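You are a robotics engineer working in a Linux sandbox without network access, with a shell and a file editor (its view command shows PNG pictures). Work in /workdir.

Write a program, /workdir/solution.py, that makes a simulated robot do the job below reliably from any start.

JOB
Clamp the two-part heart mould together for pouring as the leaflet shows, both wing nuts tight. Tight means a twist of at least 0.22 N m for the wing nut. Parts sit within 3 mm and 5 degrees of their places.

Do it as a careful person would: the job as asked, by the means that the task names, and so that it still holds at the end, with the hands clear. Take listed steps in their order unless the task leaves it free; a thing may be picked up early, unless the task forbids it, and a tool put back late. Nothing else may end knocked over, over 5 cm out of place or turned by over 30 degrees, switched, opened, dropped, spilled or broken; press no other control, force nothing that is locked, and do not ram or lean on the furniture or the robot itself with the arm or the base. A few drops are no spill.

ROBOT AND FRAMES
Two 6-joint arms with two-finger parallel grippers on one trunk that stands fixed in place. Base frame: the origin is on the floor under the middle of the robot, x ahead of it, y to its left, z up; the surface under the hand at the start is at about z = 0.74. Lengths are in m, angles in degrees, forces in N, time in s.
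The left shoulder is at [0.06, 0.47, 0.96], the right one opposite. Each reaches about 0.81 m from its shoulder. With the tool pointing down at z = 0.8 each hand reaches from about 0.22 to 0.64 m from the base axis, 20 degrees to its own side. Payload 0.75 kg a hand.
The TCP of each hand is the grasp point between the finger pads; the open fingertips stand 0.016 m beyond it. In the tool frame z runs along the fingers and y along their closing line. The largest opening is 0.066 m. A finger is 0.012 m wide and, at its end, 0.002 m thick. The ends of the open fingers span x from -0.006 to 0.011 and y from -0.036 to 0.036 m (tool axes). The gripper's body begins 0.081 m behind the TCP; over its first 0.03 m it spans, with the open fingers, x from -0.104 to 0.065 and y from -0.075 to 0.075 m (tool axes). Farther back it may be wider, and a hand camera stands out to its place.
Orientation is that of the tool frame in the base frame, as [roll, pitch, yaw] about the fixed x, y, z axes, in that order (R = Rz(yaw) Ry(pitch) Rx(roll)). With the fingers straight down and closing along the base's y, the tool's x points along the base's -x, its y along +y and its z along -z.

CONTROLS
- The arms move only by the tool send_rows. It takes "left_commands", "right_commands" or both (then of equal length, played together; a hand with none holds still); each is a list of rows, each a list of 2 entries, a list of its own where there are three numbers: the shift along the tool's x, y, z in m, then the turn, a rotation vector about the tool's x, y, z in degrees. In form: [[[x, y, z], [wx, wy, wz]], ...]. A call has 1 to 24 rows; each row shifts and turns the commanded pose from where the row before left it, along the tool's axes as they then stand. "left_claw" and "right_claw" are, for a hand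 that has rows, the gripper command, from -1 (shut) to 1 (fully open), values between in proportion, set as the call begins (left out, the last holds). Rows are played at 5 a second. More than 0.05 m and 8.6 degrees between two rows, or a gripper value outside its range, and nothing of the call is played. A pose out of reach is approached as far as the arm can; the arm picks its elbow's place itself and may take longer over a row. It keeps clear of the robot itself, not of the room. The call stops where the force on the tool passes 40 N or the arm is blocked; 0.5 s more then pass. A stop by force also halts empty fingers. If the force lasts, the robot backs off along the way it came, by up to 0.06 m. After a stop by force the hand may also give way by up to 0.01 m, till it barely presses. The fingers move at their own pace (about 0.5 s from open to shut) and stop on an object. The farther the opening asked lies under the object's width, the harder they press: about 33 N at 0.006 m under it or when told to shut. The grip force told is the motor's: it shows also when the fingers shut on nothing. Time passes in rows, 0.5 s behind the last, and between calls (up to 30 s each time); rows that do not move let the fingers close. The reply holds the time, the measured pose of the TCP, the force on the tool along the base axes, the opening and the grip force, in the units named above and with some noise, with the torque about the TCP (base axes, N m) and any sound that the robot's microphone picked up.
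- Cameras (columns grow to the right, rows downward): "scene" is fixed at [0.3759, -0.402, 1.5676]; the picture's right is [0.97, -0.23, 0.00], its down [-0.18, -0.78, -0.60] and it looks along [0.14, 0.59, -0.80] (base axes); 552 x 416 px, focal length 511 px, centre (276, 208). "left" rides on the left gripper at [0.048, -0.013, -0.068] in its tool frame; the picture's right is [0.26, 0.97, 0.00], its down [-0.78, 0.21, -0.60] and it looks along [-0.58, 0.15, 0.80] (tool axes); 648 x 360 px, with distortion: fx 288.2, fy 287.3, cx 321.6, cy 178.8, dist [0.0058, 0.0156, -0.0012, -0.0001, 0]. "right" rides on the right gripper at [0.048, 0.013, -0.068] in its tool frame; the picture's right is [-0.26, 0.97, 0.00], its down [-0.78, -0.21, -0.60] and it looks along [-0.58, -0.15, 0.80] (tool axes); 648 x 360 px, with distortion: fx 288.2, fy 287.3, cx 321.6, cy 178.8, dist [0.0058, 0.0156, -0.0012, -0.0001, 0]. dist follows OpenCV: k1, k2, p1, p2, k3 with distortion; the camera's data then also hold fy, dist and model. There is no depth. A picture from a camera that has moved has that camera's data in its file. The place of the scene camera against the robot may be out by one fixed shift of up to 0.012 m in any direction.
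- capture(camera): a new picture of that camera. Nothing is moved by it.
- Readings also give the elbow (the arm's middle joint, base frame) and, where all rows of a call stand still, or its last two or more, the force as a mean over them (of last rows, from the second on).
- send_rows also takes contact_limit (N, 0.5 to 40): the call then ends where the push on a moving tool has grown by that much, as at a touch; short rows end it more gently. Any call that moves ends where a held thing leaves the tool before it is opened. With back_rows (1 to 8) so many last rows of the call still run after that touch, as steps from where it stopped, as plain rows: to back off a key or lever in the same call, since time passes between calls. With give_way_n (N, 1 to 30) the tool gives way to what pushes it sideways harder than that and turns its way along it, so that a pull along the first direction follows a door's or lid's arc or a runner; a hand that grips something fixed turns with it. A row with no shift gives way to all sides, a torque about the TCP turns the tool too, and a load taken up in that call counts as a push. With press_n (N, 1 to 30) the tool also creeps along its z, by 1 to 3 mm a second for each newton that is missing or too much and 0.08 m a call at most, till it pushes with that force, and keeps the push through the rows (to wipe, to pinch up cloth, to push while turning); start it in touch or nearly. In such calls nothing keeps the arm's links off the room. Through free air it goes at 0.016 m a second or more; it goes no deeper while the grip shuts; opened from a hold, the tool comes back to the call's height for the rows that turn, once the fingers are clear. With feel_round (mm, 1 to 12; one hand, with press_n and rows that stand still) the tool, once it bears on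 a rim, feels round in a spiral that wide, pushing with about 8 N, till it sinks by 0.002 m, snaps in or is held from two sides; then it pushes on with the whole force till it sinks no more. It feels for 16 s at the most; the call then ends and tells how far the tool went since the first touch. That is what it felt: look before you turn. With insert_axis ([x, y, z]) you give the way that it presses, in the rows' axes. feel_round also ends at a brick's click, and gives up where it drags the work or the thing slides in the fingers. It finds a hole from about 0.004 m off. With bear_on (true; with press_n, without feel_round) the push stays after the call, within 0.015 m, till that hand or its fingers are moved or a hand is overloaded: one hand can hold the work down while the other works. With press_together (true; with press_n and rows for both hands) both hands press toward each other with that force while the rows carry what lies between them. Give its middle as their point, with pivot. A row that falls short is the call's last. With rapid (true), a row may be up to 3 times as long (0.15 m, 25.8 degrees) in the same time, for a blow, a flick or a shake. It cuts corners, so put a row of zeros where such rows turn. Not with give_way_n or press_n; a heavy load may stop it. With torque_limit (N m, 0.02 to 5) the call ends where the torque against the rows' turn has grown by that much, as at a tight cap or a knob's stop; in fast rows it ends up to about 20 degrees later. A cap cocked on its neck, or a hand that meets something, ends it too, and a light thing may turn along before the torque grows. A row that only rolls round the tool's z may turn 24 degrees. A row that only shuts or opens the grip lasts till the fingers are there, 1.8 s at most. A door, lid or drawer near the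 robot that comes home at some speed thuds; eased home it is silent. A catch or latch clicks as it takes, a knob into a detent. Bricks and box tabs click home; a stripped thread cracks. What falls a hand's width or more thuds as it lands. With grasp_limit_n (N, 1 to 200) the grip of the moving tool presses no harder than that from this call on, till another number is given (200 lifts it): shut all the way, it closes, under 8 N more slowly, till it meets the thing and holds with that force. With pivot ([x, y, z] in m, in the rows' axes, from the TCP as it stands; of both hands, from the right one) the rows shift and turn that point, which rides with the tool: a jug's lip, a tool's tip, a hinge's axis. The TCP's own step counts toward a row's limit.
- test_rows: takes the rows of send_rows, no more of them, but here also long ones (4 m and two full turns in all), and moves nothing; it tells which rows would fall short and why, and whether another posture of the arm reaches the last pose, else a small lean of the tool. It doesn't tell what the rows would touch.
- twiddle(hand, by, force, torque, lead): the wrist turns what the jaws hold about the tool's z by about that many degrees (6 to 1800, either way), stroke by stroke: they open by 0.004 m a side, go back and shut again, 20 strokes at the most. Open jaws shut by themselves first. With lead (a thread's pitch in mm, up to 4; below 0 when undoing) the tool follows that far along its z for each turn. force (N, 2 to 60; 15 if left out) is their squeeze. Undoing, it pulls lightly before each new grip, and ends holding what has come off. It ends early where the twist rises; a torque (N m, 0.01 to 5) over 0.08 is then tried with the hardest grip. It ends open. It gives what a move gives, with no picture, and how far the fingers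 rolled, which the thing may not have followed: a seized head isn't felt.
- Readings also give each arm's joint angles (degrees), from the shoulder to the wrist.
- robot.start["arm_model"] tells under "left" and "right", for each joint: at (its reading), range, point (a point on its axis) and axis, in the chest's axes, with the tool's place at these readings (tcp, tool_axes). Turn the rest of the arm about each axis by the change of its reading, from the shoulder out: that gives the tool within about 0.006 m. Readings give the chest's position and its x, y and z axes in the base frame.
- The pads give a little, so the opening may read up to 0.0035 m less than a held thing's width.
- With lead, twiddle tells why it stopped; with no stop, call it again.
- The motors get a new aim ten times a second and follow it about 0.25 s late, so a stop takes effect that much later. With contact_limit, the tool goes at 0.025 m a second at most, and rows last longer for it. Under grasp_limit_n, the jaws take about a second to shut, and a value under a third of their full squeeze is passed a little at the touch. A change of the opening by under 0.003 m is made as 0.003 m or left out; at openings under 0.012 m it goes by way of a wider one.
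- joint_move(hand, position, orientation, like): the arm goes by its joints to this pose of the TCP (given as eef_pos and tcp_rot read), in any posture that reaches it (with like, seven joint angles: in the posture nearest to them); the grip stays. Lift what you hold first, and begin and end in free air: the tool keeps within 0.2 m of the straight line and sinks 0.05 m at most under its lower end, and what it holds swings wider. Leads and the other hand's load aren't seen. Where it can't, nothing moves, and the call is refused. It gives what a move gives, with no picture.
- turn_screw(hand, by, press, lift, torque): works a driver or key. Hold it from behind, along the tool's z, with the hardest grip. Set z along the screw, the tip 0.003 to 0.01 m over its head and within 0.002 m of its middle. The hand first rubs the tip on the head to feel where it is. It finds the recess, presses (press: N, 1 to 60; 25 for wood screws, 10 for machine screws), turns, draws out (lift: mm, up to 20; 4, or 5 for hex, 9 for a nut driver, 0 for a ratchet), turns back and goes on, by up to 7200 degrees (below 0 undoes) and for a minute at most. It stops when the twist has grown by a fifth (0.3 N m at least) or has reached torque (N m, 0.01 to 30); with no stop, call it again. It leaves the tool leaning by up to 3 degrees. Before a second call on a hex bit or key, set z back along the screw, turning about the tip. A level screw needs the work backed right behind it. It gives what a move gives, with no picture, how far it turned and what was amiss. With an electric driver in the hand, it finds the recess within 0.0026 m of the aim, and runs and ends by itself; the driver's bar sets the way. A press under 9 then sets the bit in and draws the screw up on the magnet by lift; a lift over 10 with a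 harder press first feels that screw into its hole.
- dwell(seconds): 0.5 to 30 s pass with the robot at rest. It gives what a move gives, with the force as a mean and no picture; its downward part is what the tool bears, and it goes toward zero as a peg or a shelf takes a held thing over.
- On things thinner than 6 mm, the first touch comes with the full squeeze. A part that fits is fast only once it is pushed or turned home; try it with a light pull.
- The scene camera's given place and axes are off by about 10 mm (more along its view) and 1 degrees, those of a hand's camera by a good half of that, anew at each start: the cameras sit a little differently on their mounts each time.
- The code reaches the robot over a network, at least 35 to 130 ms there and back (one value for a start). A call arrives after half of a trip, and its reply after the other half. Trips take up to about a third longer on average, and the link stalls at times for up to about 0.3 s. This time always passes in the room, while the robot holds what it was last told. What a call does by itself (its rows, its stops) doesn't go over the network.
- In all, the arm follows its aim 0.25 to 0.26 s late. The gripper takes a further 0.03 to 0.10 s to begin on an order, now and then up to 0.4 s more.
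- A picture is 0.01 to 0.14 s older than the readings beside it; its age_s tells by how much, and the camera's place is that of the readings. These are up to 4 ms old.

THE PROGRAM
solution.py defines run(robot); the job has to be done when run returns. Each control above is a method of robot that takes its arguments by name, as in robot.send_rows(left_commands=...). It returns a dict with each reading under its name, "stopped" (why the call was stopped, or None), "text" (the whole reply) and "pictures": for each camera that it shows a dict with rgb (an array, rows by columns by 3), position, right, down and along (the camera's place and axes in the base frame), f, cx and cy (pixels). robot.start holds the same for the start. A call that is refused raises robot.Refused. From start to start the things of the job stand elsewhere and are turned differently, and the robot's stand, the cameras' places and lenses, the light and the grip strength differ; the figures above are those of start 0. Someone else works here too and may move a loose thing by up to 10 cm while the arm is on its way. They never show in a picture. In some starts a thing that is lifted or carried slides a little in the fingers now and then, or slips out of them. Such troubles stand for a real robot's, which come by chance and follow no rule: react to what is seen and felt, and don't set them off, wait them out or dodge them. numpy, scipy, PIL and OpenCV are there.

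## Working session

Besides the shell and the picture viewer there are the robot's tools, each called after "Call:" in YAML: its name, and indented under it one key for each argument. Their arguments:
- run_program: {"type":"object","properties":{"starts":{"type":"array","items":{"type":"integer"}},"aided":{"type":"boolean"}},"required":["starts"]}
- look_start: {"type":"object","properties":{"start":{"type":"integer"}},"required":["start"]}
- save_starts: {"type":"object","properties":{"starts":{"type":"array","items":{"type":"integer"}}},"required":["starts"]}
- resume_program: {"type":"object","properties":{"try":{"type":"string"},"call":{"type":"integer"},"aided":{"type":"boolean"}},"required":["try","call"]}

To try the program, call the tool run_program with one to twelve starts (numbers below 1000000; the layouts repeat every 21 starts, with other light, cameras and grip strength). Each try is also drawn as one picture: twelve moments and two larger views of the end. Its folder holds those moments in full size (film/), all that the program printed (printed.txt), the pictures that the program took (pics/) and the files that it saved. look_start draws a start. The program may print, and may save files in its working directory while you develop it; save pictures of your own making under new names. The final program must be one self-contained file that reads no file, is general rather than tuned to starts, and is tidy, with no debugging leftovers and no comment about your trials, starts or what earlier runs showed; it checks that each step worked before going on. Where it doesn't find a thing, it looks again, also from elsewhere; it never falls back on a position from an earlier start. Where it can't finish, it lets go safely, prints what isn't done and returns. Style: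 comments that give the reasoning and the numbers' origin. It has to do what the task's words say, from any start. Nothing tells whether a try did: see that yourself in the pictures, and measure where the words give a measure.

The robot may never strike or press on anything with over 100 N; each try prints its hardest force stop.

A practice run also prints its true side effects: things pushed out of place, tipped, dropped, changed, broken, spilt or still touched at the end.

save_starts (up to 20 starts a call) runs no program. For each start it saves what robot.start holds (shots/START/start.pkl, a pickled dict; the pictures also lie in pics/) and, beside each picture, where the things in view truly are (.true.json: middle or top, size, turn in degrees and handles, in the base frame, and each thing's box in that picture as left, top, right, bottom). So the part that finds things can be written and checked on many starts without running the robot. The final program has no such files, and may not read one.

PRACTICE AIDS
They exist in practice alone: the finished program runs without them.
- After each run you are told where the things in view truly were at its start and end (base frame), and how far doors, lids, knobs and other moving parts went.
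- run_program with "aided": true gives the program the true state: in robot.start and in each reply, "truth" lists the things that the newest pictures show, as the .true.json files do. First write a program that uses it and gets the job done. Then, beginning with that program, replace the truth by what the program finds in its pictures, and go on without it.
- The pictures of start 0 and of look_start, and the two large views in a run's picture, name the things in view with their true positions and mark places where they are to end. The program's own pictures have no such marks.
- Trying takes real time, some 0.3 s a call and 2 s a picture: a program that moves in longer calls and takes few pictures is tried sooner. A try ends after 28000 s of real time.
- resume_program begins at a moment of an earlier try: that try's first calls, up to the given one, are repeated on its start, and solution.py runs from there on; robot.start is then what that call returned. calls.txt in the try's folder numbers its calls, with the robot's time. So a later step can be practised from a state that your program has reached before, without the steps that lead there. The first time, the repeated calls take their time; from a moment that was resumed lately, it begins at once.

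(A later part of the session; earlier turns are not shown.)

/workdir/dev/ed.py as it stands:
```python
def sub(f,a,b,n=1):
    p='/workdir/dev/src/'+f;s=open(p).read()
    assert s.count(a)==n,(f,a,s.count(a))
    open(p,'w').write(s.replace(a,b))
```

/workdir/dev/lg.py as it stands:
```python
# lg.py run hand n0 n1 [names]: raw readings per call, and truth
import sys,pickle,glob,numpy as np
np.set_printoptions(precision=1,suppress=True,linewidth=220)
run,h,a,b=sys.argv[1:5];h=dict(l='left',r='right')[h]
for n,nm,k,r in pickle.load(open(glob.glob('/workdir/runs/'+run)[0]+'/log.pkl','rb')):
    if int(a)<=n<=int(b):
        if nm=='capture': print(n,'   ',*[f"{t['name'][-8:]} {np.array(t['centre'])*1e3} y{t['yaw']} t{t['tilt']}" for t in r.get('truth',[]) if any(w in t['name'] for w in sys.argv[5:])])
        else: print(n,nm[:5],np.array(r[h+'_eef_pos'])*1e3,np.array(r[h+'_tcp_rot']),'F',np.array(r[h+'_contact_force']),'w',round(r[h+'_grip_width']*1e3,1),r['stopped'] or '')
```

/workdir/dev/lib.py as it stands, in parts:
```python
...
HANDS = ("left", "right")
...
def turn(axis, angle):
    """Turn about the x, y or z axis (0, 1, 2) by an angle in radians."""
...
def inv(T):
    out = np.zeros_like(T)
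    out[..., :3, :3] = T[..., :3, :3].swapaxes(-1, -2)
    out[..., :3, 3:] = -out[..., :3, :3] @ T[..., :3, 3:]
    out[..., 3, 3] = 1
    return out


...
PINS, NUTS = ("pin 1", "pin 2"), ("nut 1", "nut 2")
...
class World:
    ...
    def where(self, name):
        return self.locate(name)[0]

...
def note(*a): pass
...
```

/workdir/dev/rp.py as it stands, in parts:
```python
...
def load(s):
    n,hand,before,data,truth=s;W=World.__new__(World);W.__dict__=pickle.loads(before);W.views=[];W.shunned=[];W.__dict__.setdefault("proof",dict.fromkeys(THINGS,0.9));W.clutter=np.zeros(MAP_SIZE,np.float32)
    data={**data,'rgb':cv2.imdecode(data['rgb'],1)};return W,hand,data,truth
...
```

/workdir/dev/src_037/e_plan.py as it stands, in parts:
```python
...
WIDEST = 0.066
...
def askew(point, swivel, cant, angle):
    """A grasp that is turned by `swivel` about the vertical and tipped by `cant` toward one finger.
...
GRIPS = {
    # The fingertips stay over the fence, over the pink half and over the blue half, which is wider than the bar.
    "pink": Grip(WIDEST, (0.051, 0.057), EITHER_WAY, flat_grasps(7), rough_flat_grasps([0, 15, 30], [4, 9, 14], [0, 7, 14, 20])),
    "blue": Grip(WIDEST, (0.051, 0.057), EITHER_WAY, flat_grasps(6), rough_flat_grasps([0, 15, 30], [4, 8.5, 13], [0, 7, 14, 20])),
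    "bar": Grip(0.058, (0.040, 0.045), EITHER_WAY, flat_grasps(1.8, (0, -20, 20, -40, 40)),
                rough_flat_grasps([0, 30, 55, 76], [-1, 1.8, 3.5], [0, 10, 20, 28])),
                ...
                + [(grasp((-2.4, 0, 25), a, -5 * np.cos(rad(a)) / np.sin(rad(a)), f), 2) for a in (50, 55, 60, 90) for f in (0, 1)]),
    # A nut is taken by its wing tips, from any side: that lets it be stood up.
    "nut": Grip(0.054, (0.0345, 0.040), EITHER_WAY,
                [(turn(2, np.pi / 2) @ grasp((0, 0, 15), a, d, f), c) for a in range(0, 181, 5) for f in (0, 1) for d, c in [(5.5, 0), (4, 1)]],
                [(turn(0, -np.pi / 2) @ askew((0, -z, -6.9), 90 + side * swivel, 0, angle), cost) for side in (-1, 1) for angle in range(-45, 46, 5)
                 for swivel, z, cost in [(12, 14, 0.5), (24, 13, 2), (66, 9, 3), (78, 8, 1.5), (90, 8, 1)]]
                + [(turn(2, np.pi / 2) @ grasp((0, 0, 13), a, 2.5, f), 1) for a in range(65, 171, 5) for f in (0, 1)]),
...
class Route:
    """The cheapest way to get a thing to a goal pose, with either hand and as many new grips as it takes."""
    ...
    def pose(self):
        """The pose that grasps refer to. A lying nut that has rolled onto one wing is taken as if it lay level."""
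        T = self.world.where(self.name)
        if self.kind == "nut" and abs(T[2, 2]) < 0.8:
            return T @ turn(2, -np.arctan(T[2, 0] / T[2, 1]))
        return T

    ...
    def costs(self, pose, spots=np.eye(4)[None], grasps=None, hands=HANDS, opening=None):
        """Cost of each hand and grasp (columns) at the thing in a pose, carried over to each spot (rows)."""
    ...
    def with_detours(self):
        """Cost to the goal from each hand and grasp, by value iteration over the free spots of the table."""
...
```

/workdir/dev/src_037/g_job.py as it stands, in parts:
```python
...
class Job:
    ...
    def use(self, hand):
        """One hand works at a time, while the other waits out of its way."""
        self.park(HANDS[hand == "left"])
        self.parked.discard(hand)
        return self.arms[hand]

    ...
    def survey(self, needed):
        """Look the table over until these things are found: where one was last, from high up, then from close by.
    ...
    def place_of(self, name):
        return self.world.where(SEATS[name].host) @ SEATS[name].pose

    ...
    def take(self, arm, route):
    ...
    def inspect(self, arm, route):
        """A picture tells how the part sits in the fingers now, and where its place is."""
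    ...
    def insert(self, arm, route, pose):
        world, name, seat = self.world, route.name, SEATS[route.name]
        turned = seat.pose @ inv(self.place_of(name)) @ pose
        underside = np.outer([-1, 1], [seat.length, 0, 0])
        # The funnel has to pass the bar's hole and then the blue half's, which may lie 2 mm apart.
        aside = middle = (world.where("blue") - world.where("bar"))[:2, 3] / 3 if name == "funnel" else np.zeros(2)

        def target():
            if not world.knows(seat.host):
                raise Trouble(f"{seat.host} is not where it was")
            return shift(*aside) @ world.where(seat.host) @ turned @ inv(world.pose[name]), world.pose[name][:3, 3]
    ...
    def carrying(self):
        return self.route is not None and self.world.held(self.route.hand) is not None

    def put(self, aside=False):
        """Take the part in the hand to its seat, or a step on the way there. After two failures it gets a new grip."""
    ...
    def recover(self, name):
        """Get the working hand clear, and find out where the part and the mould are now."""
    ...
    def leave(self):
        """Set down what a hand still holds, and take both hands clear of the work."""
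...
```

```bash
cd /workdir/dev; python3 - <<'E'
import json
L=json.load(open('layouts.json'))
print(type(L))
for k,v in (L.items() if isinstance(L,dict) else enumerate(L)):
    print(k,[(t['name'][:4],[round(x,3) for x in t['centre'][:2]],t.get('yaw')) for t in v if t['name'] in('wing nut','clamp base')])
E
ls
```

```text
<class 'dict'>
0 [('clam', [0.487, 0.135], -87.0), ('wing', [0.352, -0.028], -154.0), ('wing', [0.645, -0.176], 172.0)]
1 [('clam', [0.341, 0.02], 141.0), ('wing', [0.298, -0.332], 161.0), ('wing', [0.522, 0.123], 12.0)]
2 [('clam', [0.436, -0.011], 83.0), ('wing', [0.284, -0.036], -170.0), ('wing', [0.503, -0.336], 156.0)]
3 [('clam', [0.517, -0.01], -98.0), ('wing', [0.347, -0.038], -55.0), ('wing', [0.349, -0.163], 63.0)]
4 [('clam', [0.362, -0.111], 174.0), ('wing', [0.43, 0.02], 6.0), ('wing', [0.513, -0.383], -99.0)]
5 [('clam', [0.404, 0.005], 32.0), ('wing', [0.57, -0.324], 21.0), ('wing', [0.635, -0.105], 95.0)]
6 [('clam', [0.408, -0.009], -117.0), ('wing', [0.441, -0.268], 30.0), ('wing', [0.466, -0.212], 143.0)]
7 [('clam', [0.418, -0.045], -172.0), ('wing', [0.443, -0.162], -89.0), ('wing', [0.657, -0.341], 27.0)]
8 [('clam', [0.426, -0.039], 154.0), ('wing', [0.507, -0.243], 73.0), ('wing', [0.656, -0.195], -44.0)]
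9 [('clam', [0.366, -0.091], 55.0), ('wing', [0.369, 0.172], 20.0), ('wing', [0.506, -0.022], -4.0)]
10 [('clam', [0.335, 0.02], 94.0), ('wing', [0.376, -0.15], 73.0), ('wing', [0.463, -0.233], 49.0)]
11 [('clam', [0.355, -0.049], -2.0), ('wing', [0.451, -0.277], -62.0), ('wing', [0.68, -0.271], 127.0)]
12 [('clam', [0.444, 0.001], -10.0), ('wing', [0.28, -0.255], -139.0), ('wing', [0.558, -0.146], 2.0)]
13 [('clam', [0.514, 0.022], -102.0), ('wing', [0.451, -0.209], 173.0), ('wing', [0.599, -0.305], -99.0)]
14 [('clam', [0.429, 0.015], 142.0), ('wing', [0.408, -0.173], 25.0), ('wing', [0.526, -0.221], 55.0)]
15 [('clam', [0.363, -0.055], -49.0), ('wing', [0.501, -0.177], -9.0), ('wing', [0.599, -0.395], 91.0)]
16 [('clam', [0.431, -0.055], 174.0), ('wing', [0.627, -0.181], 127.0), ('wing', [0.726, -0.24], -56.0)]
17 [('clam', [0.444, -0.038], 107.0), ('wing', [0.41, -0.271], 93.0), ('wing', [0.415, -0.376], 61.0)]
18 [('clam', [0.371, 0.219], -163.0), ('wing', [0.367, -0.062], -170.0), ('wing', [0.478, 0.112], 98.0)]
19 [('clam', [0.363, -0.12], 32.0), ('wing', [0.45, -0.365], 49.0), ('wing', [0.526, -0.276], 176.0)]
20 [('clam', [0.418, 0.067], 60.0), ('wing', [0.41, -0.088], -124.0), ('wing', [0.547, -0.263], -151.0)]
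G.pkl
ba.pkl
ba.py
ba2.py
ba_show.py
build.sh
cal.py
col.pkl
cs.pkl
cs.py
cs2.py
data.py
dl.py
e_a.py
e_a1.py
e_a2.py
e_a3.py
e_a4.py
e_a5.py
e_a6.py
e_a7.py
e_a8.py
e_a9.py
e_b.py
e_n.py
e_ramp.py
e_rep.py
e_rep2.py
e_set.py
ed.py
err1.py
err2.py
err3.py
ev.pkl
ev.py
explib.py
explib2.py
fin.py
fing.pkl
fing.py
fing2.py
fr1.py
fr2.py
fr3.py
fr4.py
fr5.py
fr6.py
fr7.py
fr8.py
fr9.py
ins.py
ins2.py
kin.py
last.py
layouts.json
layouts2.json
lg.py
lib.py
mk.py
mkcal.py
mo.py
montage.py
mot.py
nd.py
nutv.py
nutv2.py
o.sh
out.txt
p1.txt
p2.txt
plot.py
pn.py
pz.py
rec.py
rp.py
rs.py
shapes.py
sm.sh
src
src_034
src_035
src_036
src_037
st.py
t1.py
tc.py
tf.py
tp.py
tp2.py
tr.sh
tv.py
tz.py
vis0.py
wrap.py
```

```bash
cd /workdir/dev; export OMP_NUM_THREADS=1; python3 lg.py 035_start7 r 482 500 "wing nut" | cut -c1-170; echo; python3 lg.py 036_start105 r 528 542 "wing nut" | cut -c1-170; echo; python3 lg.py 037_start128 r 539 570 "wing nut" | cut -c1-170
```

```text
482     wing nut [ 513. -403.  784.] y125.0 t95 wing nut [341. -56. 809.] y180.0 t0
483 joint [ 504.8 -408.6  777.1] [-173.3   17.5  -28.4] F [11.1  0.6 -4.3] w 11.2 
484 joint [ 504.8 -408.   765.2] [-173.    17.4  -28.4] F [1.1 0.3 2.6] w 11.2 
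485 joint [ 505.3 -408.   761.2] [-173.1   17.5  -28.4] F [-7.5  0.1  3.8] w 11.2 
486 joint [ 505.1 -408.1  757.8] [-173.1   17.5  -28.5] F [-8.3  0.2  4.4] w 11.2 
487 joint [ 505.3 -408.1  757.8] [-173.1   17.5  -28.5] F [-8.  -0.7  4. ] w 11.2 
488 joint [ 505.5 -408.1  757.7] [-173.    17.6  -28.5] F [-10.2  -0.5   6.6] w 11.2 
489 send_ [ 512.1 -395.2  762. ] [-171.3   16.8  -26.4] F [5.5 3.1 7.6] w 64.3 
490 joint [ 512.5 -398.4  764.4] [-171.5   17.   -26.8] F [ 1.4  0.  -5.4] w 65.6 
491 joint [ 516.2 -402.7  784.2] [-171.4   17.1  -26.5] F [ 1.7  0.7 -5.4] w 65.6 
492 joint [ 523.2 -413.5  817.3] [-171.3   17.1  -26.6] F [ 0.7 -0.2 -5.8] w 65.6 
493 dwell [ 523.1 -413.4  818. ] [-171.3   17.1  -26.5] F [ 0.  1. -5.] w 65.6 
494     wing nut [ 523. -375.  748.] y125.0 t90 wing nut [341. -56. 809.] y180.0 t0
495 send_ [ 525.2 -413.4  821.9] [-171.2   16.7  -26.8] F [ 9.1  0.  -2.7] w 53.4 
496 joint [ 537.2 -376.3  830.4] [178.9  27.   52.3] F [-13.   -3.8   0.8] w 53.4 
497 dwell [ 537.5 -376.3  830.6] [178.8  27.   52.2] F [-12.3  -3.4   0.3] w 53.4 
498     wing nut [ 523. -375.  748.] y125.0 t90 wing nut [341. -56. 809.] y180.0 t0
499 joint [ 538.2 -376.2  833.5] [178.8  27.1  52. ] F [-11.1  -4.3   0.5] w 53.4 
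500 joint [ 545.1 -367.   858.1] [178.5  27.   51.8] F [-14.7  -4.7   0.4] w 53.4 

528     wing nut [490.  57. 809.] y-47.0 t0 wing nut [ 421. -267.  784.] y116.0 t96
529 joint [ 417.3 -263.7  775.5] [179.3 -30.4 -85.9] F [-4.9 -4.9  3.4] w 12.6 
530 joint [ 416.6 -264.5  764.4] [179.4 -30.2 -86. ] F [-0.2  0.3  2.7] w 12.6 
531 joint [ 417.1 -263.7  760.4] [179.3 -30.2 -85.9] F [-5.6 -4.6  2.6] w 12.6 
532 joint [ 416.3 -264.2  756.5] [179.3 -30.1 -85.9] F [1.5 1.5 2.5] w 12.6 
533 send_ [ 417.3 -264.5  756.1] [179.6 -30.3 -85.9] F [1.  0.9 5. ] w 65.6 
534 joint [ 416.9 -264.   758.8] [179.4 -30.5 -86. ] F [ 0.9  0.1 -6.1] w 65.8 
535 joint [ 416.7 -252.4  777. ] [179.5 -30.6 -86. ] F [ 0.4  0.3 -5.7] w 65.8 
536 joint [ 415.3 -234.9  807.5] [179.7 -30.5 -85.8] F [ 0.9  1.4 -5.4] w 65.8 
537 dwell [ 415.5 -234.7  808.1] [179.7 -30.5 -85.9] F [ 0.3  0.8 -5. ] w 65.8 
538     wing nut [490.  57. 809.] y-47.0 t0 wing nut [ 433. -271.  747.] y119.0 t118
539 joint [ 392.1 -220.   931.9] [156.8 -52.  -47.7] F [ 0.5  1.1 -5.8] w 65.8 
540 dwell [ 392.3 -220.2  932.2] [156.9 -52.  -47.7] F [ 1.3  1.6 -5.1] w 65.8 
541     wing nut [490.  57. 809.] y-47.0 t0 wing nut [ 433. -271.  747.] y119.0 t118
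542 send_ [ 393.  -219.4  935.8] [157.2 -51.8 -47.7] F [ 2.2  3.3 -3.9] w 53.8 

539 dwell [340.6 -94.3 790.3] [ 176.8   -0.1 -152.7] F [ 6.7  8.  -4.1] w 11.1 
540     wing nut [426. -88. 809.] y-75.0 t0 wing nut [335. -91. 784.] y-159.0 t88
541 joint [339.9 -93.8 774.9] [ 177.2   -0.6 -152.8] F [-5.  -6.2  3. ] w 11.1 
542 joint [339.1 -93.5 764.2] [ 177.2   -0.8 -152.9] F [0.5 0.3 3.2] w 11.1 
543 joint [339.2 -94.1 759.9] [ 177.3   -0.7 -152.7] F [1.6 0.1 3.5] w 11.1 
544 joint [339.3 -94.2 756.2] [ 177.4   -0.8 -152.7] F [0.5 0.6 2.9] w 11.1 
545 send_ [335.2 -88.7 756.2] [ 177.1   -0.4 -151.5] F [-0.6  2.8  5.3] w 65.5 
546 joint [335.  -90.  758.5] [ 177.2   -0.7 -151.4] F [ 4.   6.8 -6.1] w 65.9 
547 joint [335.7 -89.2 780.3] [ 177.1   -0.5 -151.7] F [-0.1  0.4 -5.7] w 65.9 
548 joint [336.7 -89.3 816. ] [ 176.8   -0.3 -151.6] F [ 0.2  0.9 -5.8] w 65.9 
549 dwell [337.5 -89.7 817.1] [ 176.9   -0.4 -151.6] F [-0.2  1.2 -6.6] w 65.9 
550     wing nut [426. -88. 809.] y-75.0 t0 wing nut [328. -81. 747.] y-163.0 t118
551 joint [ 273.1 -426.7 1019.4] [179.9   0.7 179.9] F [5.4 1.  0.1] w 65.9 
552 send_ [ 272.3 -427.2 1018.8] [179.9   0.6 179.9] F [6.  2.  0.2] w 65.9 
553 joint [ 272.  -427.4 1018.6] [179.9   0.5 179.9] F [4.2 1.3 1.5] w 65.9 
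554 dwell [ 271.9 -427.5 1018.5] [179.9   0.5 179.9] F [3.8 1.4 1.1] w 65.9 
555     wing nut [426. -88. 809.] y-75.0 t0 wing nut [328. -81. 747.] y-163.0 t118
556 joint [ 271.8 -427.5 1018.4] [179.9   0.5 179.9] F [4.6 1.3 0.3] w 65.9 
557 joint [ 271.8 -427.7 1018.5] [179.9   0.5 179.9] F [4.3 2.  0.2] w 65.9 
558 joint [ 271.7 -427.7 1018.5] [180.    0.4 179.9] F [ 4.7  1.5 -0.1] w 65.9 
559 joint [ 271.5 -427.7 1018.4] [180.    0.4 179.9] F [ 4.   0.  -0.1] w 65.9 
560 joint [349.8 -99.5 827.3] [160.2 -52.1 174. ] F [-8.1 -5.3  2.4] w 65.9 
561 dwell [350.6 -98.9 826.8] [160.  -52.1 174. ] F [-8.9 -5.4  3.1] w 65.9 
562     wing nut [426. -88. 809.] y-75.0 t0 wing nut [328. -81. 747.] y-163.0 t118
563 joint [ 324.6 -113.4  856. ] [160.9 -51.6 113.3] F [ 5.9  3.7 -4.8] w 65.9 
564 joint [ 323.  -114.6  825.4] [161.  -51.6 113.4] F [1.7 0.5 3.3] w 65.9 
565 dwell [ 323.  -114.7  825.2] [161.1 -51.6 113.3] F [0.9 0.9 3.6] w 65.9 
566     wing nut [426. -88. 809.] y-75.0 t0 wing nut [328. -81. 747.] y-163.0 t118
567 joint [350.3 -98.1 856.8] [160.5 -52.  173.4] F [-7.1 -4.1  1.8] w 65.9 
568 joint [350.8 -99.  827. ] [160.8 -52.  173.5] F [-5.9 -5.4  3.1] w 65.9 
569 dwell [351.2 -98.8 826.7] [160.7 -51.9 173.5] F [-7.4 -5.1  3. ] w 65.9 
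570     wing nut [426. -88. 809.] y-75.0 t0 wing nut [328. -81. 747.] y-163.0 t118
```

```bash
cd /workdir/dev; python3 - <<'E'
from ed import sub
sub('g_job.py',"turned = seat.pose @ inv(self.place_of(name)) @ pose","turned = seat.pose @ inv(route.goals[0]) @ pose")
sub('e_plan.py',"""[(turn(0, -np.pi / 2) @ askew((0, -z, -6.9), 90 + side * swivel, 0, angle), cost) for side in (-1, 1) for angle in range(-45, 46, 5)
                 for swivel, z, cost in [(12, 14, 0.5), (24, 13, 2), (66, 9, 3), (78, 8, 1.5), (90, 8, 1)]]""",
"""[(turn(0, -np.pi / 2) @ askew((-side * x, -z, -6.9), 90 + side * swivel, 0, angle), cost)
                 for side in (-1, 1) for angle in range(-45, 46, 5)
                 for swivel, x, z, cost in [(12, 0, 14, 0.5), (24, 0, 13, 2), (43, 4.3, 10.3, 1), (72, 11.5, 10.5, 2), (90, 11, 10.6, 2)]]""")
sub('e_plan.py',"""    # A nut is taken by its wing tips, from any side: that lets it be stood up.
""","""    # A nut is taken by its wing tips, from any side: that lets it be stood up. Rough grasps of a lying
    # nut may span from one tip to the hub's foot, but keep out of the gap between the wings, where a finger wedges.
""")
E
cat > x_rough.py <<'E'

def MAIN(job):
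    job.survey(['base']); W = job.world
    g = GRIPS['nut']; n = 2*19*5
    for name in NUTS:
      for k in (2, 3, 4) if name == 'nut 2' else (4, 3, 2):
        try:
            job.survey([name]); W.watched = name
            job.route = route = Route(W, name, job.place_of(name)); route.with_detours()
            grasps = g.rough[:n][k::5]
            c = route.costs(route.pose(), grasps=grasps, opening=WIDEST)[0]
            note('=====', name, k, c.min(), W.where(name)[2, :3])
            if not np.isfinite(c.min()): continue
            route.hand, route.grasp, route.rough, route.opening, route.pull = HANDS[c.argmin() // len(grasps)], grasps[c.argmin() % len(grasps)], True, WIDEST, None
            arm = job.use(route.hand); job.take(arm, route); job.inspect(arm, route); job.put(aside=True)
        except Trouble as t:
            note('TROUBLE', t)
            try: job.recover(name)
            except Trouble as t: note('TROUBLE', t)
            if job.carrying(): job.put(aside=True)
    job.leave()
E
./mk.py extra=x_rough.py tr=8 n=600
```

```text
(no output)
```

Call:
run_program:
  starts: [154,147,149,158]
  aided: true

```text
start 154: the program ran to its end; ended at 198 s after 108 calls; force stops 0; side effects: none; picture: runs/038_start154/film.png
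truly, at the start (base frame, m): clamp base middle [0.418, -0.045, 0.774], turned -172.0 degrees; pink mould half middle [0.37, 0.135, 0.75], turned -149.0 degrees; core pin middle [0.579, -0.237, 0.765], turned -90.0 degrees; core pin middle [0.579, -0.277, 0.765], turned -90.0 degrees; blue mould half middle [0.595, 0.164, 0.749], turned 116.0 degrees; clamp bar middle [0.623, -0.095, 0.756], turned -124.0 degrees; pouring funnel middle [0.43, -0.352, 0.765], turned 59.0 degrees; wing nut middle [0.657, -0.341, 0.748], turned 27.0 degrees; wing nut middle [0.443, -0.162, 0.748], turned -89.0 degrees; cottage ridge beam middle [0.514, 0.31, 0.746], turned -90.0 degrees; parts block middle [0.579, -0.282, 0.75], turned -90.0 degrees; clamp bar rest middle [0.623, -0.095, 0.746], turned -124.0 degrees; cottage roof slab middle [0.514, 0.383, 0.754], turned 90.0 degrees; cottage roof heart middle [0.649, 0.322, 0.764], turned -90.0 degrees
truly, at the end (base frame, m): clamp base middle [0.418, -0.045, 0.774], turned -172.0 degrees; pink mould half middle [0.37, 0.135, 0.75], turned -149.0 degrees; core pin middle [0.579, -0.277, 0.765], turned -90.0 degrees; blue mould half middle [0.595, 0.164, 0.749], turned 116.0 degrees; clamp bar middle [0.623, -0.095, 0.756], turned -124.0 degrees; pouring funnel middle [0.43, -0.352, 0.765], turned 59.0 degrees; wing nut middle [0.53, -0.328, 0.747], turned -159.0 degrees; wing nut middle [0.443, -0.155, 0.75], turned 163.0 degrees; cottage roof slab middle [0.514, 0.462, 0.754], turned -90.0 degrees; cottage roof slab middle [0.514, 0.383, 0.754], turned 90.0 degrees; cottage ridge beam middle [0.514, 0.31, 0.746], turned -90.0 degrees; cottage base middle [0.519, 0.597, 0.752], turned -90.0 degrees; parts block middle [0.579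, -0.282, 0.75], turned -90.0 degrees

start 147: the program ran to its end; ended at 194 s after 120 calls; force stops 0; side effects: none; picture: runs/038_start147/film.png
truly, at the start (base frame, m): clamp base middle [0.487, 0.135, 0.774], turned -87.0 degrees; pink mould half middle [0.378, 0.087, 0.75], turned 82.0 degrees; core pin middle [0.553, -0.101, 0.765], turned -107.0 degrees; core pin middle [0.541, -0.139, 0.765], turned -107.0 degrees; blue mould half middle [0.559, 0.323, 0.749], turned 8.0 degrees; clamp bar middle [0.589, 0.068, 0.756], turned -93.0 degrees; pouring funnel middle [0.425, -0.075, 0.765], turned 125.0 degrees; wing nut middle [0.352, -0.028, 0.748], turned -154.0 degrees; wing nut middle [0.645, -0.176, 0.748], turned 172.0 degrees; parts block middle [0.54, -0.144, 0.75], turned -107.0 degrees; clamp bar rest middle [0.589, 0.068, 0.746], turned -93.0 degrees; cottage ridge beam middle [0.514, 0.51, 0.746], turned -90.0 degrees
truly, at the end (base frame, m): clamp base middle [0.487, 0.135, 0.774], turned -87.0 degrees; pink mould half middle [0.378, 0.087, 0.75], turned 82.0 degrees; core pin middle [0.553, -0.101, 0.765], turned -107.0 degrees; core pin middle [0.541, -0.139, 0.765], turned -107.0 degrees; blue mould half middle [0.559, 0.323, 0.749], turned 8.0 degrees; clamp bar middle [0.589, 0.068, 0.756], turned -93.0 degrees; pouring funnel middle [0.425, -0.075, 0.765], turned 125.0 degrees; wing nut middle [0.367, -0.031, 0.747], turned -104.0 degrees; wing nut middle [0.479, -0.272, 0.747], turned 117.0 degrees; cottage ridge beam middle [0.514, 0.51, 0.746], turned -90.0 degrees; cottage roof slab middle [0.514, 0.583, 0.754], turned 90.0 degrees; cottage roof slab middle [0.514, 0.662, 0.754], turned -90.0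 degrees

start 149: the program ran to its end; ended at 305 s after 188 calls; force stops 1, the hardest at 40 N; side effects: none; picture: runs/038_start149/film.png
truly, at the start (base frame, m): clamp base middle [0.436, -0.011, 0.774], turned 83.0 degrees; pink mould half middle [0.456, 0.248, 0.75], turned 79.0 degrees; core pin middle [0.579, -0.12, 0.765], turned -91.0 degrees; core pin middle [0.578, -0.16, 0.765], turned -91.0 degrees; blue mould half middle [0.608, 0.273, 0.749], turned 77.0 degrees; clamp bar middle [0.577, 0.028, 0.756], turned -116.0 degrees; pouring funnel middle [0.441, -0.223, 0.765], turned 131.0 degrees; wing nut middle [0.503, -0.336, 0.748], turned 156.0 degrees; wing nut middle [0.284, -0.036, 0.748], turned -170.0 degrees; clamp bar rest middle [0.577, 0.028, 0.746], turned -116.0 degrees; parts block middle [0.578, -0.165, 0.75], turned -91.0 degrees; cottage ridge beam middle [0.514, 0.41, 0.746], turned -90.0 degrees
truly, at the end (base frame, m): clamp base middle [0.436, -0.011, 0.774], turned 83.0 degrees; pink mould half middle [0.456, 0.248, 0.75], turned 79.0 degrees; core pin middle [0.579, -0.12, 0.765], turned -91.0 degrees; core pin middle [0.578, -0.16, 0.765], turned -91.0 degrees; blue mould half middle [0.608, 0.273, 0.749], turned 77.0 degrees; clamp bar middle [0.577, 0.028, 0.756], turned -116.0 degrees; pouring funnel middle [0.441, -0.223, 0.765], turned 131.0 degrees; wing nut middle [0.453, -0.395, 0.747], turned -40.0 degrees; wing nut middle [0.316, 0.121, 0.75], turned 29.0 degrees; cottage ridge beam middle [0.514, 0.41, 0.746], turned -90.0 degrees; cottage roof slab middle [0.514, 0.483, 0.754], turned 90.0 degrees; cottage roof slab middle [0.514, 0.562, 0.754], turned -90.0 degrees

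start 158: the program ran to its end; ended at 164 s after 87 calls; force stops 0; side effects: none; picture: runs/038_start158/film.png
truly, at the start (base frame, m): clamp base middle [0.355, -0.049, 0.774], turned -2.0 degrees; pink mould half middle [0.386, 0.21, 0.75], turned -65.0 degrees; core pin middle [0.555, -0.235, 0.765], turned -108.0 degrees; core pin middle [0.542, -0.273, 0.765], turned -108.0 degrees; blue mould half middle [0.582, 0.161, 0.749], turned -79.0 degrees; clamp bar middle [0.64, -0.089, 0.756], turned -60.0 degrees; pouring funnel middle [0.519, -0.097, 0.765], turned 137.0 degrees; wing nut middle [0.451, -0.277, 0.748], turned -62.0 degrees; wing nut middle [0.68, -0.271, 0.748], turned 127.0 degrees; parts block middle [0.54, -0.277, 0.75], turned -108.0 degrees; clamp bar rest middle [0.64, -0.089, 0.746], turned -60.0 degrees
truly, at the end (base frame, m): clamp base middle [0.355, -0.049, 0.774], turned -2.0 degrees; pink mould half middle [0.386, 0.21, 0.75], turned -65.0 degrees; core pin middle [0.542, -0.273, 0.765], turned -108.0 degrees; blue mould half middle [0.582, 0.161, 0.749], turned -79.0 degrees; clamp bar middle [0.64, -0.089, 0.756], turned -60.0 degrees; pouring funnel middle [0.519, -0.097, 0.765], turned 137.0 degrees; wing nut middle [0.47, -0.249, 0.747], turned -149.0 degrees; wing nut middle [0.469, -0.406, 0.747], turned 42.0 degrees; cottage roof slab middle [0.514, 0.462, 0.754], turned -90.0 degrees; cottage roof slab middle [0.514, 0.383, 0.754], turned 90.0 degrees; cottage ridge beam middle [0.514, 0.31, 0.746], turned -90.0 degrees; cottage base middle [0.519, 0.597, 0.752], turned -90.0 degrees; parts block middle [0.54, -0.277, 0.75], turned -108.0 degrees
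```

```bash
cd /workdir/runs; for d in 038_start*; do echo "## $d"; awk '/=====/{p=1} p' $d/out.txt | grep -E "=====|width|destination|TROUBLE|STOP|nut [12]|found|heard" | sed -E 's/ (base|bar|block|funnel|pink|blue)!?:[^ ]*(\[[^]]*\])?//g' | cut -c1-130; done
```

```text
## 038_start147
  20 ===== nut 1 4 2.230457316958772e-06 [-0.01  1.    0.  ]
  24   see r nut 1:0.91/111[ 4.  -1.1  0.3 -0.7  0. ]
  27   see r nut 1:0.86/151[ 4.  -1.2  0.2 -0.6  0.1]
  33 width 0.0106
  37   see r nut 1!^:0.22/115
  37 destination [ 0.38 -0.05  0.75] False
  40   see r nut 1!^:0.20/121
  50   see r nut 1!:0.10/132
  53   found nut 1 0.86 [ 0.38 -0.03  0.75]
  53   see r pin 1:0.87/30 pin 2:0.79/28 nut 1:0.98/57[ 4.3 -0.9 -0.6 -0.5 -1. ]
  53 ===== nut 1 3 inf [ 0.04  0.89 -0.45]
  53 ===== nut 1 2 inf [ 0.04  0.89 -0.45]
  53 ===== nut 2 2 1.4203568980853465 [-0.01  1.    0.  ]
  57   see r nut 2:0.94/111[ 4.5 -0.9  0.3  0.3  0. ]
  60   see r nut 2:0.94/142[ 4.2 -1.   0.3  0.2  0.1]
  68 width 0.0314
  72   see r nut 2^:0.86/151[ 4.2 -1.  -0.4 -0.6 -0.3]
  72 destination [ 0.46 -0.27  0.75] False
  73 REFUSED it found no way there; nothing moved [ 24.12  50.91  60.41  11.28  41.32 157.05] {'hand': 'right', 'position': [0.464
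  78   see r nut 2^:0.84/152[ 3.2 -1.5  0.   0.  -0.3]
  88   see r nut 2:0.93/115[ 4.   0.2  0.3 -0.1  0. ]
  88 ===== nut 2 3 3.880522814650515e-06 [ 0.31  0.95 -0.  ]
  91   see r nut 2:0.91/114[ 4.   0.1  0.3 -0.2  0.1]
  94   see r nut 2:0.87/150[4.  0.  0.3 0.1 0.1]
  99 width 0.0069
 103 TROUBLE missed nut 2
 109   see r nut 2!:0.37/89
 112   see r nut 2!:0.25/92
 115   see r nut 2!:0.35/85
 115 TROUBLE nut 2 is not where it was
 118   found nut 2 0.8 [ 0.47 -0.28  0.75]
 118   see r nut 2:0.92/53[ 4.4 -0.2 -0.6  0.8 -1. ]
 118 ===== nut 2 4 inf [-0.    0.89 -0.45]
## 038_start149
  20 ===== nut 1 4 1.7691009617896842e-05 [-0.  1.  0.]
  24   see r nut 1:0.93/110[-0.2 -0.9  0.3  0.7 -0.1]
  27   see r nut 1!:0.00/143
  27 TROUBLE nut 1 does not show
  33   see r nut 1!:0.00/92
  33 TROUBLE nut 1 is not where it was
  44   see r pin 1:0.88/25 pin 2:0.90/24 nut 2:0.92/55
  47   see r pin 1:0.91/25 pin 2:0.87/24 nut 2:0.95/34
  51   found nut 1 0.96 [0.34 0.03 0.75]
  51   see l nut 1:0.96/40[-0.1  1.3  0.5  1.3 -0.9]
  51 ===== nut 1 3 0.0024579352973156947 [0.29 0.96 0.02]
  54   see l nut 1:0.92/110[ 0.1  1.2  0.5 -0.3 -1. ]
  57   see l nut 1:0.84/146[ 0.3  1.2  0.5 -0.  -1. ]
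  62 width 0.0
  63 STOP stopped in row 1 (left hand): the force on the tool passed its limit at 40 N (the readings are from after the stop); the
  63 TROUBLE stopped in row 1 (left hand): the force on the tool passed its limit at 40 N (the readings are from after the stop); 
  70   see l nut 1!:0.32/93
  74   see r nut 1!:0.34/92
  78   see r nut 1!:0.17/90
  78 TROUBLE nut 1 is not where it was
  82   found nut 1 0.97 [0.31 0.03 0.75]
  82   see l pin 1:0.81/31 pin 2!:0.96/14 nut 1:0.97/59[-0.8  0.6  0.3  0.4  0.1]
  82 ===== nut 1 2 0.0011849165972022413 [-0.3   0.95 -0.  ]
  85   see l nut 1:0.91/108[-0.7  0.5  0.3  0.3  0.1]
  88   see l nut 1:0.76/145[-0.5  0.4  0.4  0.2  0.1]
  94 width 0.0132
  98   see l nut 1!^:0.08/89
  98 destination [0.32 0.14 0.76] False
 101   see l nut 1!^:0.16/89
 111   see l nut 1!:0.04/108
 111 ===== nut 2 2 0.0011874614390658493 [-0.02  1.    0.  ]
 115   see r nut 2:0.86/103[-0.   0.5  0.4  0.2  0.1]
 118   see r nut 2:0.73/138[-0.2  0.7  0.4  0.1  0.2]
 129 width 0.0313
 133   see r nut 2^:0.84/141[-0.3  0.8  0.7 -1.8 -0.4]
 133 destination [ 0.41 -0.36  0.75] False
 136   see r nut 2^:0.78/138[-0.7  1.5  0.3 -0.9  0.3]
 146   see r nut 2:0.87/112[-0.3  0.3  0.3 -0.5  0.2]
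 146 ===== nut 2 3 7.251086304367388e-05 [-0.32  0.95 -0.  ]
 149   see r nut 2:0.91/105[ 0.2  0.   0.3 -0.5  0.2]
 152   see r nut 2:0.89/147[ 0.2 -0.   0.3 -0.6  0.3]
 158 width 0.0
 162 TROUBLE missed nut 2
 168   found nut 1 0.8 [ 0.46 -0.39  0.75]
 168   see r nut 2!:0.12/92
 171   see r nut 2!:0.14/90
 171 TROUBLE nut 2 is not where it was
 174   see r nut 1:0.95/46
 177   see r pin 1:0.91/22 pin 2:0.84/21 nut 1:0.91/41
 187   found nut 2 0.62 [0.32 0.12 0.74]
 187   see l nut 2:0.74/30[-0.6  0.4  0.5  0.3  0. ]
 187 ===== nut 2 4 inf [-0. -0.  1.]
## 038_start154
  20 ===== nut 1 4 0.0019024091747507118 [-0.  1. -0.]
  24   see r nut 1:0.91/93[ 1.6  1.8  0.4 -0.1 -0. ]
  27   see r nut 1:0.87/147[ 1.7  2.   0.5 -0.2 -0.1]
  32 width 0.0101
  35 TROUBLE nut 1 slipped out
  43   found nut 1 0.76 [ 0.45 -0.15  0.74]
  43   see r nut 1:0.88/46[2.4 1.  0.5 0.5 0. ]
  43 ===== nut 1 3 inf [0. 0. 1.]
  43 ===== nut 1 2 inf [0. 0. 1.]
  43 ===== nut 2 2 0.6432859440623099 [ 0.03  1.   -0.  ]
  46   see r nut 2:0.94/106[ 1.3  2.   0.4 -0.1 -0. ]
  49   see r nut 2:0.95/135[ 1.1  2.1  0.4 -0.1 -0.1]
  56 width 0.0312
  60   see r nut 2^:0.87/142[ 2.   2.1  0.8 -0.1  0.9]
  60 destination [ 0.51 -0.41  0.75] False
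  64   see r nut 2^:0.81/143[2.8 1.2 0.9 0.1 0.6]
  67 STOP stopped (right hand): the held thing left the tool; the commanded pose is now the measured one
  67 TROUBLE nut 2 slipped out
  78   found nut 2 0.89 [ 0.5  -0.4   0.75]
  78   see r pin 1:0.88/30 pin 2:0.89/32 nut 2:0.89/58[ 2.   1.7  0.6 -0.9 -1.3]
  78 ===== nut 2 3 0.0042345527456185625 [0.29 0.96 0.02]
  81   see r nut 2:0.92/102[ 2.1  1.6  0.6 -0.3 -1.6]
  84   see r nut 2:0.90/137[ 2.2  1.5  0.5 -0.2 -1.5]
  89 width 0.0
  93 TROUBLE missed nut 2
  99   see r nut 2!:0.00/87
 104   found nut 2 0.79 [ 0.54 -0.34  0.75]
 104   see r nut 2:0.91/64[ 2.2  0.8 -0.6 -0.3 -1. ]
 107 ===== nut 2 4 inf [-0.02  0.89 -0.45]
## 038_start158
  20 ===== nut 1 4 0.00010983742247138025 [-0.01  1.    0.  ]
  24   see r nut 1:0.90/105[-0.8 -4.1  0.4 -0.7 -0. ]
  27   see r nut 1:0.87/156[-0.7 -4.   0.5 -0.5 -0.1]
  32 width 0.0099
  36   see r nut 1!^:0.21/128
  36 destination [ 0.46 -0.28  0.75] False
  39   see r nut 1!^:0.22/128
  49   see r nut 1!:0.19/122
  52   found nut 1 0.83 [ 0.47 -0.26  0.75]
  52   see r nut 2:0.96/49 nut 1:0.95/56[-0.5 -4.7 -0.6 -0.5 -1. ]
  52 ===== nut 1 3 inf [ 0.02  0.89 -0.45]
  52 ===== nut 1 2 inf [ 0.02  0.89 -0.45]
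  52 ===== nut 2 2 3.6391673059371765 [-0.01  1.   -0.  ]
  55   see r nut 2:0.91/112[-0.6 -5.8  0.3 -1.   0. ]
  58   see r nut 2:0.92/149[-0.7 -5.6  0.3 -1.   0. ]
  64 width 0.0311
  68   see r nut 2^:0.89/161[-0.8 -5.1 -0.3  0.4 -0.3]
  68 destination [ 0.46 -0.4   0.75] False
  72   see r nut 2^:0.86/159[-0.7 -3.2  0.2 -0.3 -0.3]
  83   see r nut 2!:0.39/117
  86   found nut 2 0.83 [ 0.46 -0.4   0.75]
  86   see r pin 2!:0.75/12 nut 1:0.86/24 nut 2:0.95/46[-1.6 -3.1 -0.6 -1.4 -1. ]
  86 ===== nut 2 3 inf [-0.02  0.89 -0.45]
  86 ===== nut 2 4 inf [-0.02  0.89 -0.45]
```

```bash
cd /workdir/dev; python3 - <<'E'
from ed import sub
sub('e_plan.py',"(43, 4.3, 10.3, 1), (72, 11.5, 10.5, 2), (90, 11, 10.6, 2)]]","(43, 4.3, 10.3, 1), (78, 0, 8, 12), (90, 0, 8, 12)]]")
sub('e_plan.py',"""Rough grasps of a lying
    # nut may span from one tip to the hub's foot, but keep out of the gap between the wings, where a finger wedges.
""","""Rough grasps of a lying
    # nut may span from one tip to the hub's foot. End on is the last resort, as a finger can wedge between the wings.
""")
E
f(){ awk -v a=$2 -v b=$3 '$1>=a&&$1<=b' ../runs/$1/out.txt | grep -v -E "travel|  align" | cut -c1-${4:-200}; }; f 037_start138 455 610
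```

```text
 456   see r block!:0.00/34 nut 1^:0.79/115[0.6 0.9 0.1 0.1 0.7]
 458   advance [(1.3, 0.4, 10.7), (0.1, 0.6, -0.2)]
 460   advance [(-0.1, 0.7, 3.7), (1.0, 1.2, 0.2)]
 466   see r nut 1:0.91/106[ 1.6  1.2  0.4 -0.1 -0. ]
 466 route nut 1 right 9.3 False [ 0. 10. 21.] 45.0
 469   see r nut 1:0.82/93[ 1.5  1.1  0.3 -0.3 -0. ]
 472   see r nut 1:0.87/115[ 1.6  1.1  0.3 -0.5  0. ]
 473   advance [(-0.2, 0.4, 0.0)]
 476   advance [(0.3, 7.4, 7.7), (0.2, 3.2, 3.3), (0.7, 0.4, 0.5)]
 477 width 0.0
 481 TROUBLE missed nut 1
 488   see r nut 1!:0.30/79
 491   see r pink!:0.00/34 nut 1!:0.18/93
 494   see r nut 1!:0.24/91
 494 TROUBLE nut 1 is not where it was
 501   found nut 1 0.8 [ 0.34 -0.19  0.74]
 501   see l base:0.51/83[ 2.5 -0.3 -0.1 -0.2  0.3] nut 1:0.92/29[ 2.6 -0.1  0.5  0.3  0. ]
 501 route nut 1 right 4.1 False [ 0.  8. 23.] 30.0
 506   see r nut 1:0.89/64[2.4 0.1 0.5 0.1 0. ]
 509   see r nut 1:0.90/84[2.5 0.2 0.6 0.1 0. ]
 510   advance [(1.4, 0.0, 0.2)]
 514   advance [(0.7, 4.6, 8.4), (1.3, 1.9, 3.5), (0.7, 0.3, -0.1)]
 515 width 0.0375
 519   see r nut 1^:0.90/84[ 2.5  0.2  0.2  0.  -1.5]
 519 destination [ 0.52 -0.01  0.81] True
 524   see r base:0.96/69[ 2.5 -0.2 -0.2 -0.2  0.3] nut 1^:0.80/84[ 2.2 -0.4  1.3 -0.1 -0.6]
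 525   advance [(0.8, 0.4, -0.0)]
 527   see r base:0.91/80[ 2.5 -0.2 -0.2 -0.2  0.3] nut 1^:0.80/84[ 1.8  0.2  1.4 -0.3 -0.7]
 528   advance [(0.9, 0.3, 1.2)]
 531   advance [(0.4, -1.2, 5.9), (0.9, -0.6, 5.4)]
 533   see r base:0.93/76[ 2.5 -0.2 -1.2 -0.2  0.3] nut 1^:0.75/86[2.5 0.  1.4 0.  0.1]
 533 left 1.9 proud 2.1
 539   see r base:0.76/94[ 2.5 -0.2 -0.2 -0.2  0.3] pink!:0.18/42 nut 1:0.85/74[ 2.1  0.1 -0.7  0.9  0.2]
 539 placed? nut 1 True [  0.08   0.13   0.02  -0.27   0.03 -18.94]
 539 station nut 1 right 9.0 18.0
 542   see r base:0.83/29[ 2.5 -0.2 -0.2 -0.2  0.3] blue!:0.06/61 nut 1:0.77/82[ 2.1  0.2 -0.7  0.7  0.2]
 546   advance [(-4.2, -4.6, 27.1), (-3.5, -3.8, 14.9), (0.5, 0.2, 4.0), (0.4, 0.8, 0.1)]
 549   see r base:0.91/16[ 2.5 -0.2 -0.2 -0.2  0.3] blue!:0.00/41 nut 1:0.80/109[ 2.1  0.2 -0.7  0.7  0.2]
 549 stroke -109 gap 7.37 [0.46 0.16 0.57]
 550   rolled True 113.5 0.7 0.0219 [0.08, -0.16, 0.02]
 554   see r base!:0.83/16 blue!:0.00/48 nut 1:0.75/104[ 2.1 -0.7 -0.3 -0.3  0.3]
 554 stroke -109 gap 6.73 [-0.34  1.24  0.53]
 555   rolled True 112.9 0.6 0.0208 [-0.11, 0.0, 0.03]
 559   see r blue!:0.00/40 nut 1!:0.75/103
 559 stroke -105 gap 6.1 [1.56 0.28 1.09]
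 560   rolled True 117.5 0.8 0.0219 [0.02, -0.09, 0.06]
 564   see r base!:0.16/16 blue!:0.00/45 nut 1!:0.71/106
 564 stroke -106 gap 5.48 [-0.99  2.21  0.66]
 565   rolled True 116.9 0.6 0.0221 [0.01, -0.18, 0.03]
 569   see r blue!:0.00/36 nut 1!:0.74/96
 569 stroke -106 gap 4.86 [1.43 0.77 0.19]
 570   rolled True 116.4 0.6 0.0213 [0.04, -0.18, 0.04]
 574   see r base!:0.24/17 blue!:0.00/38 nut 1!:0.76/106
 574 TROUBLE nut 1 is not on its stud
 581   see r base!:0.40/76 pink!:0.27/32 nut 1:0.80/59[ 1.2 -0.5 -0.8 -0.   0.2]
 585   see l base:0.81/52[ 1.6 -0.1 -0.2 -0.1  0.3] nut 1:0.90/41[ 1.3 -0.4 -0.8  0.   0.2]
 585 station nut 1 right 9.6 18.0
 590   see r base:0.74/23[ 1.6 -0.1 -0.1 -0.1  0.3] blue!:0.03/67 nut 1:0.72/82[ 1.4 -0.3 -0.8 -0.   0.1]
 593   advance [(-6.0, -6.5, 24.6), (-2.5, -4.4, 13.2), (-0.1, 0.1, 1.8)]
 596   see r base!:0.14/16 blue!:0.00/48 nut 1:0.76/104[ 1.4 -0.2 -0.8 -0.1  0.1]
 596 stroke -106 gap 4.23 [0.79 1.28 1.54]
 597   rolled True 116.0 0.6 0.0227 [-0.22, 0.08, 0.04]
 601   see r blue!:0.00/47 nut 1:0.83/95[ 1.4 -0.1 -0.4  0.4  0.2]
 601 stroke -107 gap 3.58 [ 0.62  0.06 -0.59]
 602   rolled True 115.2 0.9 0.0224 [-0.17, 0.08, 0.06]
 606   see r blue!:0.00/43 nut 1:0.69/100[ 1.5 -0.1 -0.9 -0.3  0.1]
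 606 stroke -100 gap 3.02 [1.12 0.93 2.1 ]
 607   rolled True 122.5 0.6 0.0205 [-0.28, 0.03, 0.07]
```

```bash
cd /workdir/dev; f(){ awk -v a=$2 -v b=$3 '$1>=a&&$1<=b' ../runs/$1/out.txt | grep -v -E "travel|  align" | cut -c1-${4:-170}; }; f 037_start144 505 600; echo; f 037_start140 200 225 260; echo;  f 037_start129 575 610
```

```text
 505   advance [(0.7, -0.7, 3.3), (0.6, 0.3, -0.5)]
 511   see l nut 2:0.96/110[-4.8  3.5  0.3 -0.   0.1]
 511 route nut 2 left 6.9 False [ 0. 11. 17.] 65.0
 514   see l nut 2:0.90/96[-4.9  3.7  0.3  0.2  0.2]
 517   see l nut 2:0.91/122[-4.9  3.8  0.3  0.3  0.2]
 518   advance [(1.1, -0.9, 0.5)]
 522   advance [(2.5, 2.7, 9.4), (1.1, 1.0, 3.6), (0.1, -0.6, -0.4)]
 523 width 0.0365
 527   see l nut 2^:0.69/118[-4.7  3.9  0.3  1.2  0.1]
 527 destination [0.33 0.09 0.74] False
 531   see l nut 2^:0.78/93[-5.1  3.4  0.5  0.6  0.1]
 533   advance [(0.6, -1.3, 12.7), (0.9, 0.1, 0.7)]
 537 STOP stopped (left hand): the held thing left the tool; the commanded pose is now the measured one
 537 TROUBLE stopped (left hand): the held thing left the tool; the commanded pose is now the measured one
 539 destination [0.33 0.09 0.74] False
 542   see l nut 2!^:0.34/14
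 542 TROUBLE nut 2 has shifted in the fingers
 544 destination [0.33 0.09 0.74] False
 547   see l nut 2!^:0.00/10
 549   advance [(1.5, 0.8, 11.4), (0.2, -0.1, 0.4)]
 551   advance [(0.1, 0.3, 4.3), (-0.2, 0.7, 0.1)]
 557   upset nut 2
 557   see l nut 2:0.46/68[ -4.2   3.6   0.5 -73.6   0. ]
 557 route nut 2 left 0.0 False [ 0. -3. 26.] 0.0
 560   see l nut 2!:0.38/67
 560 TROUBLE nut 2 does not show
 567   see l base!:0.98/14 nut 2!:0.38/59
 572   see r base:0.78/33[-3.9  4.7 -0.1 -0.   0.2] pink!:0.13/50 blue!:0.24/64 nut 2!:0.32/59
 575   see r base:0.90/37[-3.9  4.7 -0.1 -0.   0.2] pink!:0.09/69 blue!:0.10/77 nut 2!:0.37/60
 575 TROUBLE nut 2 is not where it was
 582   see l base:0.86/123[-3.9  4.7 -0.1 -0.   0.2] pink!:0.00/51
 585   found nut 2 0.78 [0.33 0.08 0.74]
 585   see l base!:0.90/10 pink!:0.08/35 blue!:0.31/68 bar:0.95/80 block:0.92/166 funnel:0.83/114 nut 1!:0.78/12 nut 2:0.90/37[-3.6  4.2  0.5 -0.4  0. ]
 585 route nut 2 left 0.0 False [ 0. -3. 26.] 0.0
 589   see l nut 2:0.84/67[-3.4  4.4  0.5 -0.2  0. ]
 592   see l nut 2:0.86/87[-3.4  4.5  0.5 -0.1  0. ]
 593   advance [(0.1, -0.8, 0.4)]
 596   advance [(0.8, -0.2, 9.7), (0.4, 0.0, 3.6), (0.5, -0.1, -0.4)]
 597 width 0.0376

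 201   see l base!:0.37/50 bar:0.70/125[ 0.4 -5.7  0.  -0.1  0.1]
 202   advance [(0.3, -0.4, 0.3)]
 205   advance [(-1.3, 5.1, 9.2), (-0.4, 1.7, 4.3), (0.4, -0.4, 0.6)]
 206 width 0.0428
 210   see l base:0.90/36[ 1.3 -3.8 -0.1 -0.5  0.1] bar^:0.67/108[ 0.6 -5.1  0.8 -0.1 -0.1]
 210 destination [0.43 0.01 0.79] True
 211 REFUSED it found no way there; nothing moved [ -29.59   47.44   30.34  -24.64   75.53 -144.88] {'hand': 'left', 'position': [0.39704570869625166, 0.045878381689895165, 0.866341550810094], 'like': [55.09466664836417, 25.7932776821103, 0.0, 100.369369756564
 211 REFUSED it found no way there; nothing moved [ -29.59   47.44   30.34  -24.64   75.53 -144.88] {'hand': 'left', 'position': [0.523852212678019, 0.054990112607485986, 0.9454647558296035], 'like': [42.30920736227036, 35.54866574838629, 0.0, 64.6579858641101
 211 REFUSED it found no way there; nothing moved [ -29.59   47.44   30.34  -24.64   75.53 -144.88] {'hand': 'left', 'position': [0.5591505340183099, 0.06633180684856654, 0.9950925624210366], 'like': [35.91647771922345, 40.426359781524276, 0.0, 46.802293917883
 211 TROUBLE joint_move was refused: it found no way there; nothing moved
 213 destination [0.43 0.01 0.79] True
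 213 REFUSED it found no way there; nothing moved [ -29.33   45.44   28.46  -24.7    79.25 -146.23] {'hand': 'left', 'position': [0.3971273014501157, 0.046526424979813075, 0.8660845755364514], 'like': [55.04587636387008, 25.760345845528235, 0.0, 100.4685104073
 213 REFUSED it found no way there; nothing moved [ -29.33   45.44   28.46  -24.7    79.25 -146.23] {'hand': 'left', 'position': [0.5225114525777053, 0.05756246248594654, 0.959032149051089], 'like': [42.18084568726448, 34.27951750378585, 0.0, 64.31669432460842
 213 REFUSED it found no way there; nothing moved [ -29.33   45.44   28.46  -24.7    79.25 -146.23] {'hand': 'left', 'position': [0.5541995771515391, 0.07031864929875209, 1.016499015237691], 'like': [35.74833034896168, 38.53910333291465, 0.0, 46.24078628322201
 213 TROUBLE joint_move was refused: it found no way there; nothing moved
 215 destination [0.36 0.26 0.74] False
 215 REFUSED it found no way there; nothing moved [ -29.12   41.73   29.74  -24.91   81.39 -146.92] {'hand': 'left', 'position': [0.40931587927785024, 0.2587689498145675, 0.7975816177380348], 'like': [23.646549877384412, 47.046820441808116, 0.0, 75.90573469778
 219   upset bar
 219   see l bar^:0.93/110[ 1.9 -2.9  0.1 -0.5  0.1]
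 221   advance [(-1.3, -0.4, 9.4), (0.6, -1.4, 1.3)]
 224   advance [(-0.3, 0.5, 5.6), (-0.4, -1.1, 1.4), (-0.6, -0.9, 0.4)]

 576   see l base!:0.20/12 pink!:0.15/40 bar!:0.38/52 nut 2^:0.88/88[-3.9  6.7  0.1 -0.6 -0.9]
 578   advance [(0.1, -1.1, 1.9), (0.3, 0.8, -0.8)]
 583   advance [(2.3, -2.4, 5.9), (0.8, -0.9, 5.8)]
 585   see l pink!:0.12/47 nut 2^:0.75/89[-3.8  6.5 -0.5 -1.  -1.6]
 585 left 2.3 proud 2.8
 591   see l base!:0.73/11 pink!:0.21/47 blue!:0.23/42 nut 2!:0.10/72
 595   see l base:0.78/55[-3.3  3.8  0.1  1.   0.2] pink!:0.32/39 nut 2!:0.18/59
 598   see l base:0.77/55[-3.3  3.8  0.1  1.   0.2] pink!:0.39/40 nut 2!:0.15/60
 603   see r base:0.96/74[-3.3  3.8  0.1  1.   0.2] nut 2!:0.19/55
 603 TROUBLE nut 2 is not where it was
 610   found nut 2 0.85 [0.52 0.07 0.81]
 610   see l base:0.66/29[-3.3  3.8  0.   1.   0.2] nut 2:0.80/41[-3.8  6.  -1.8 -0.2 -0.2]
 610 route nut 2 left 3.8 False [ 0.  3. 26.] 30.0
```

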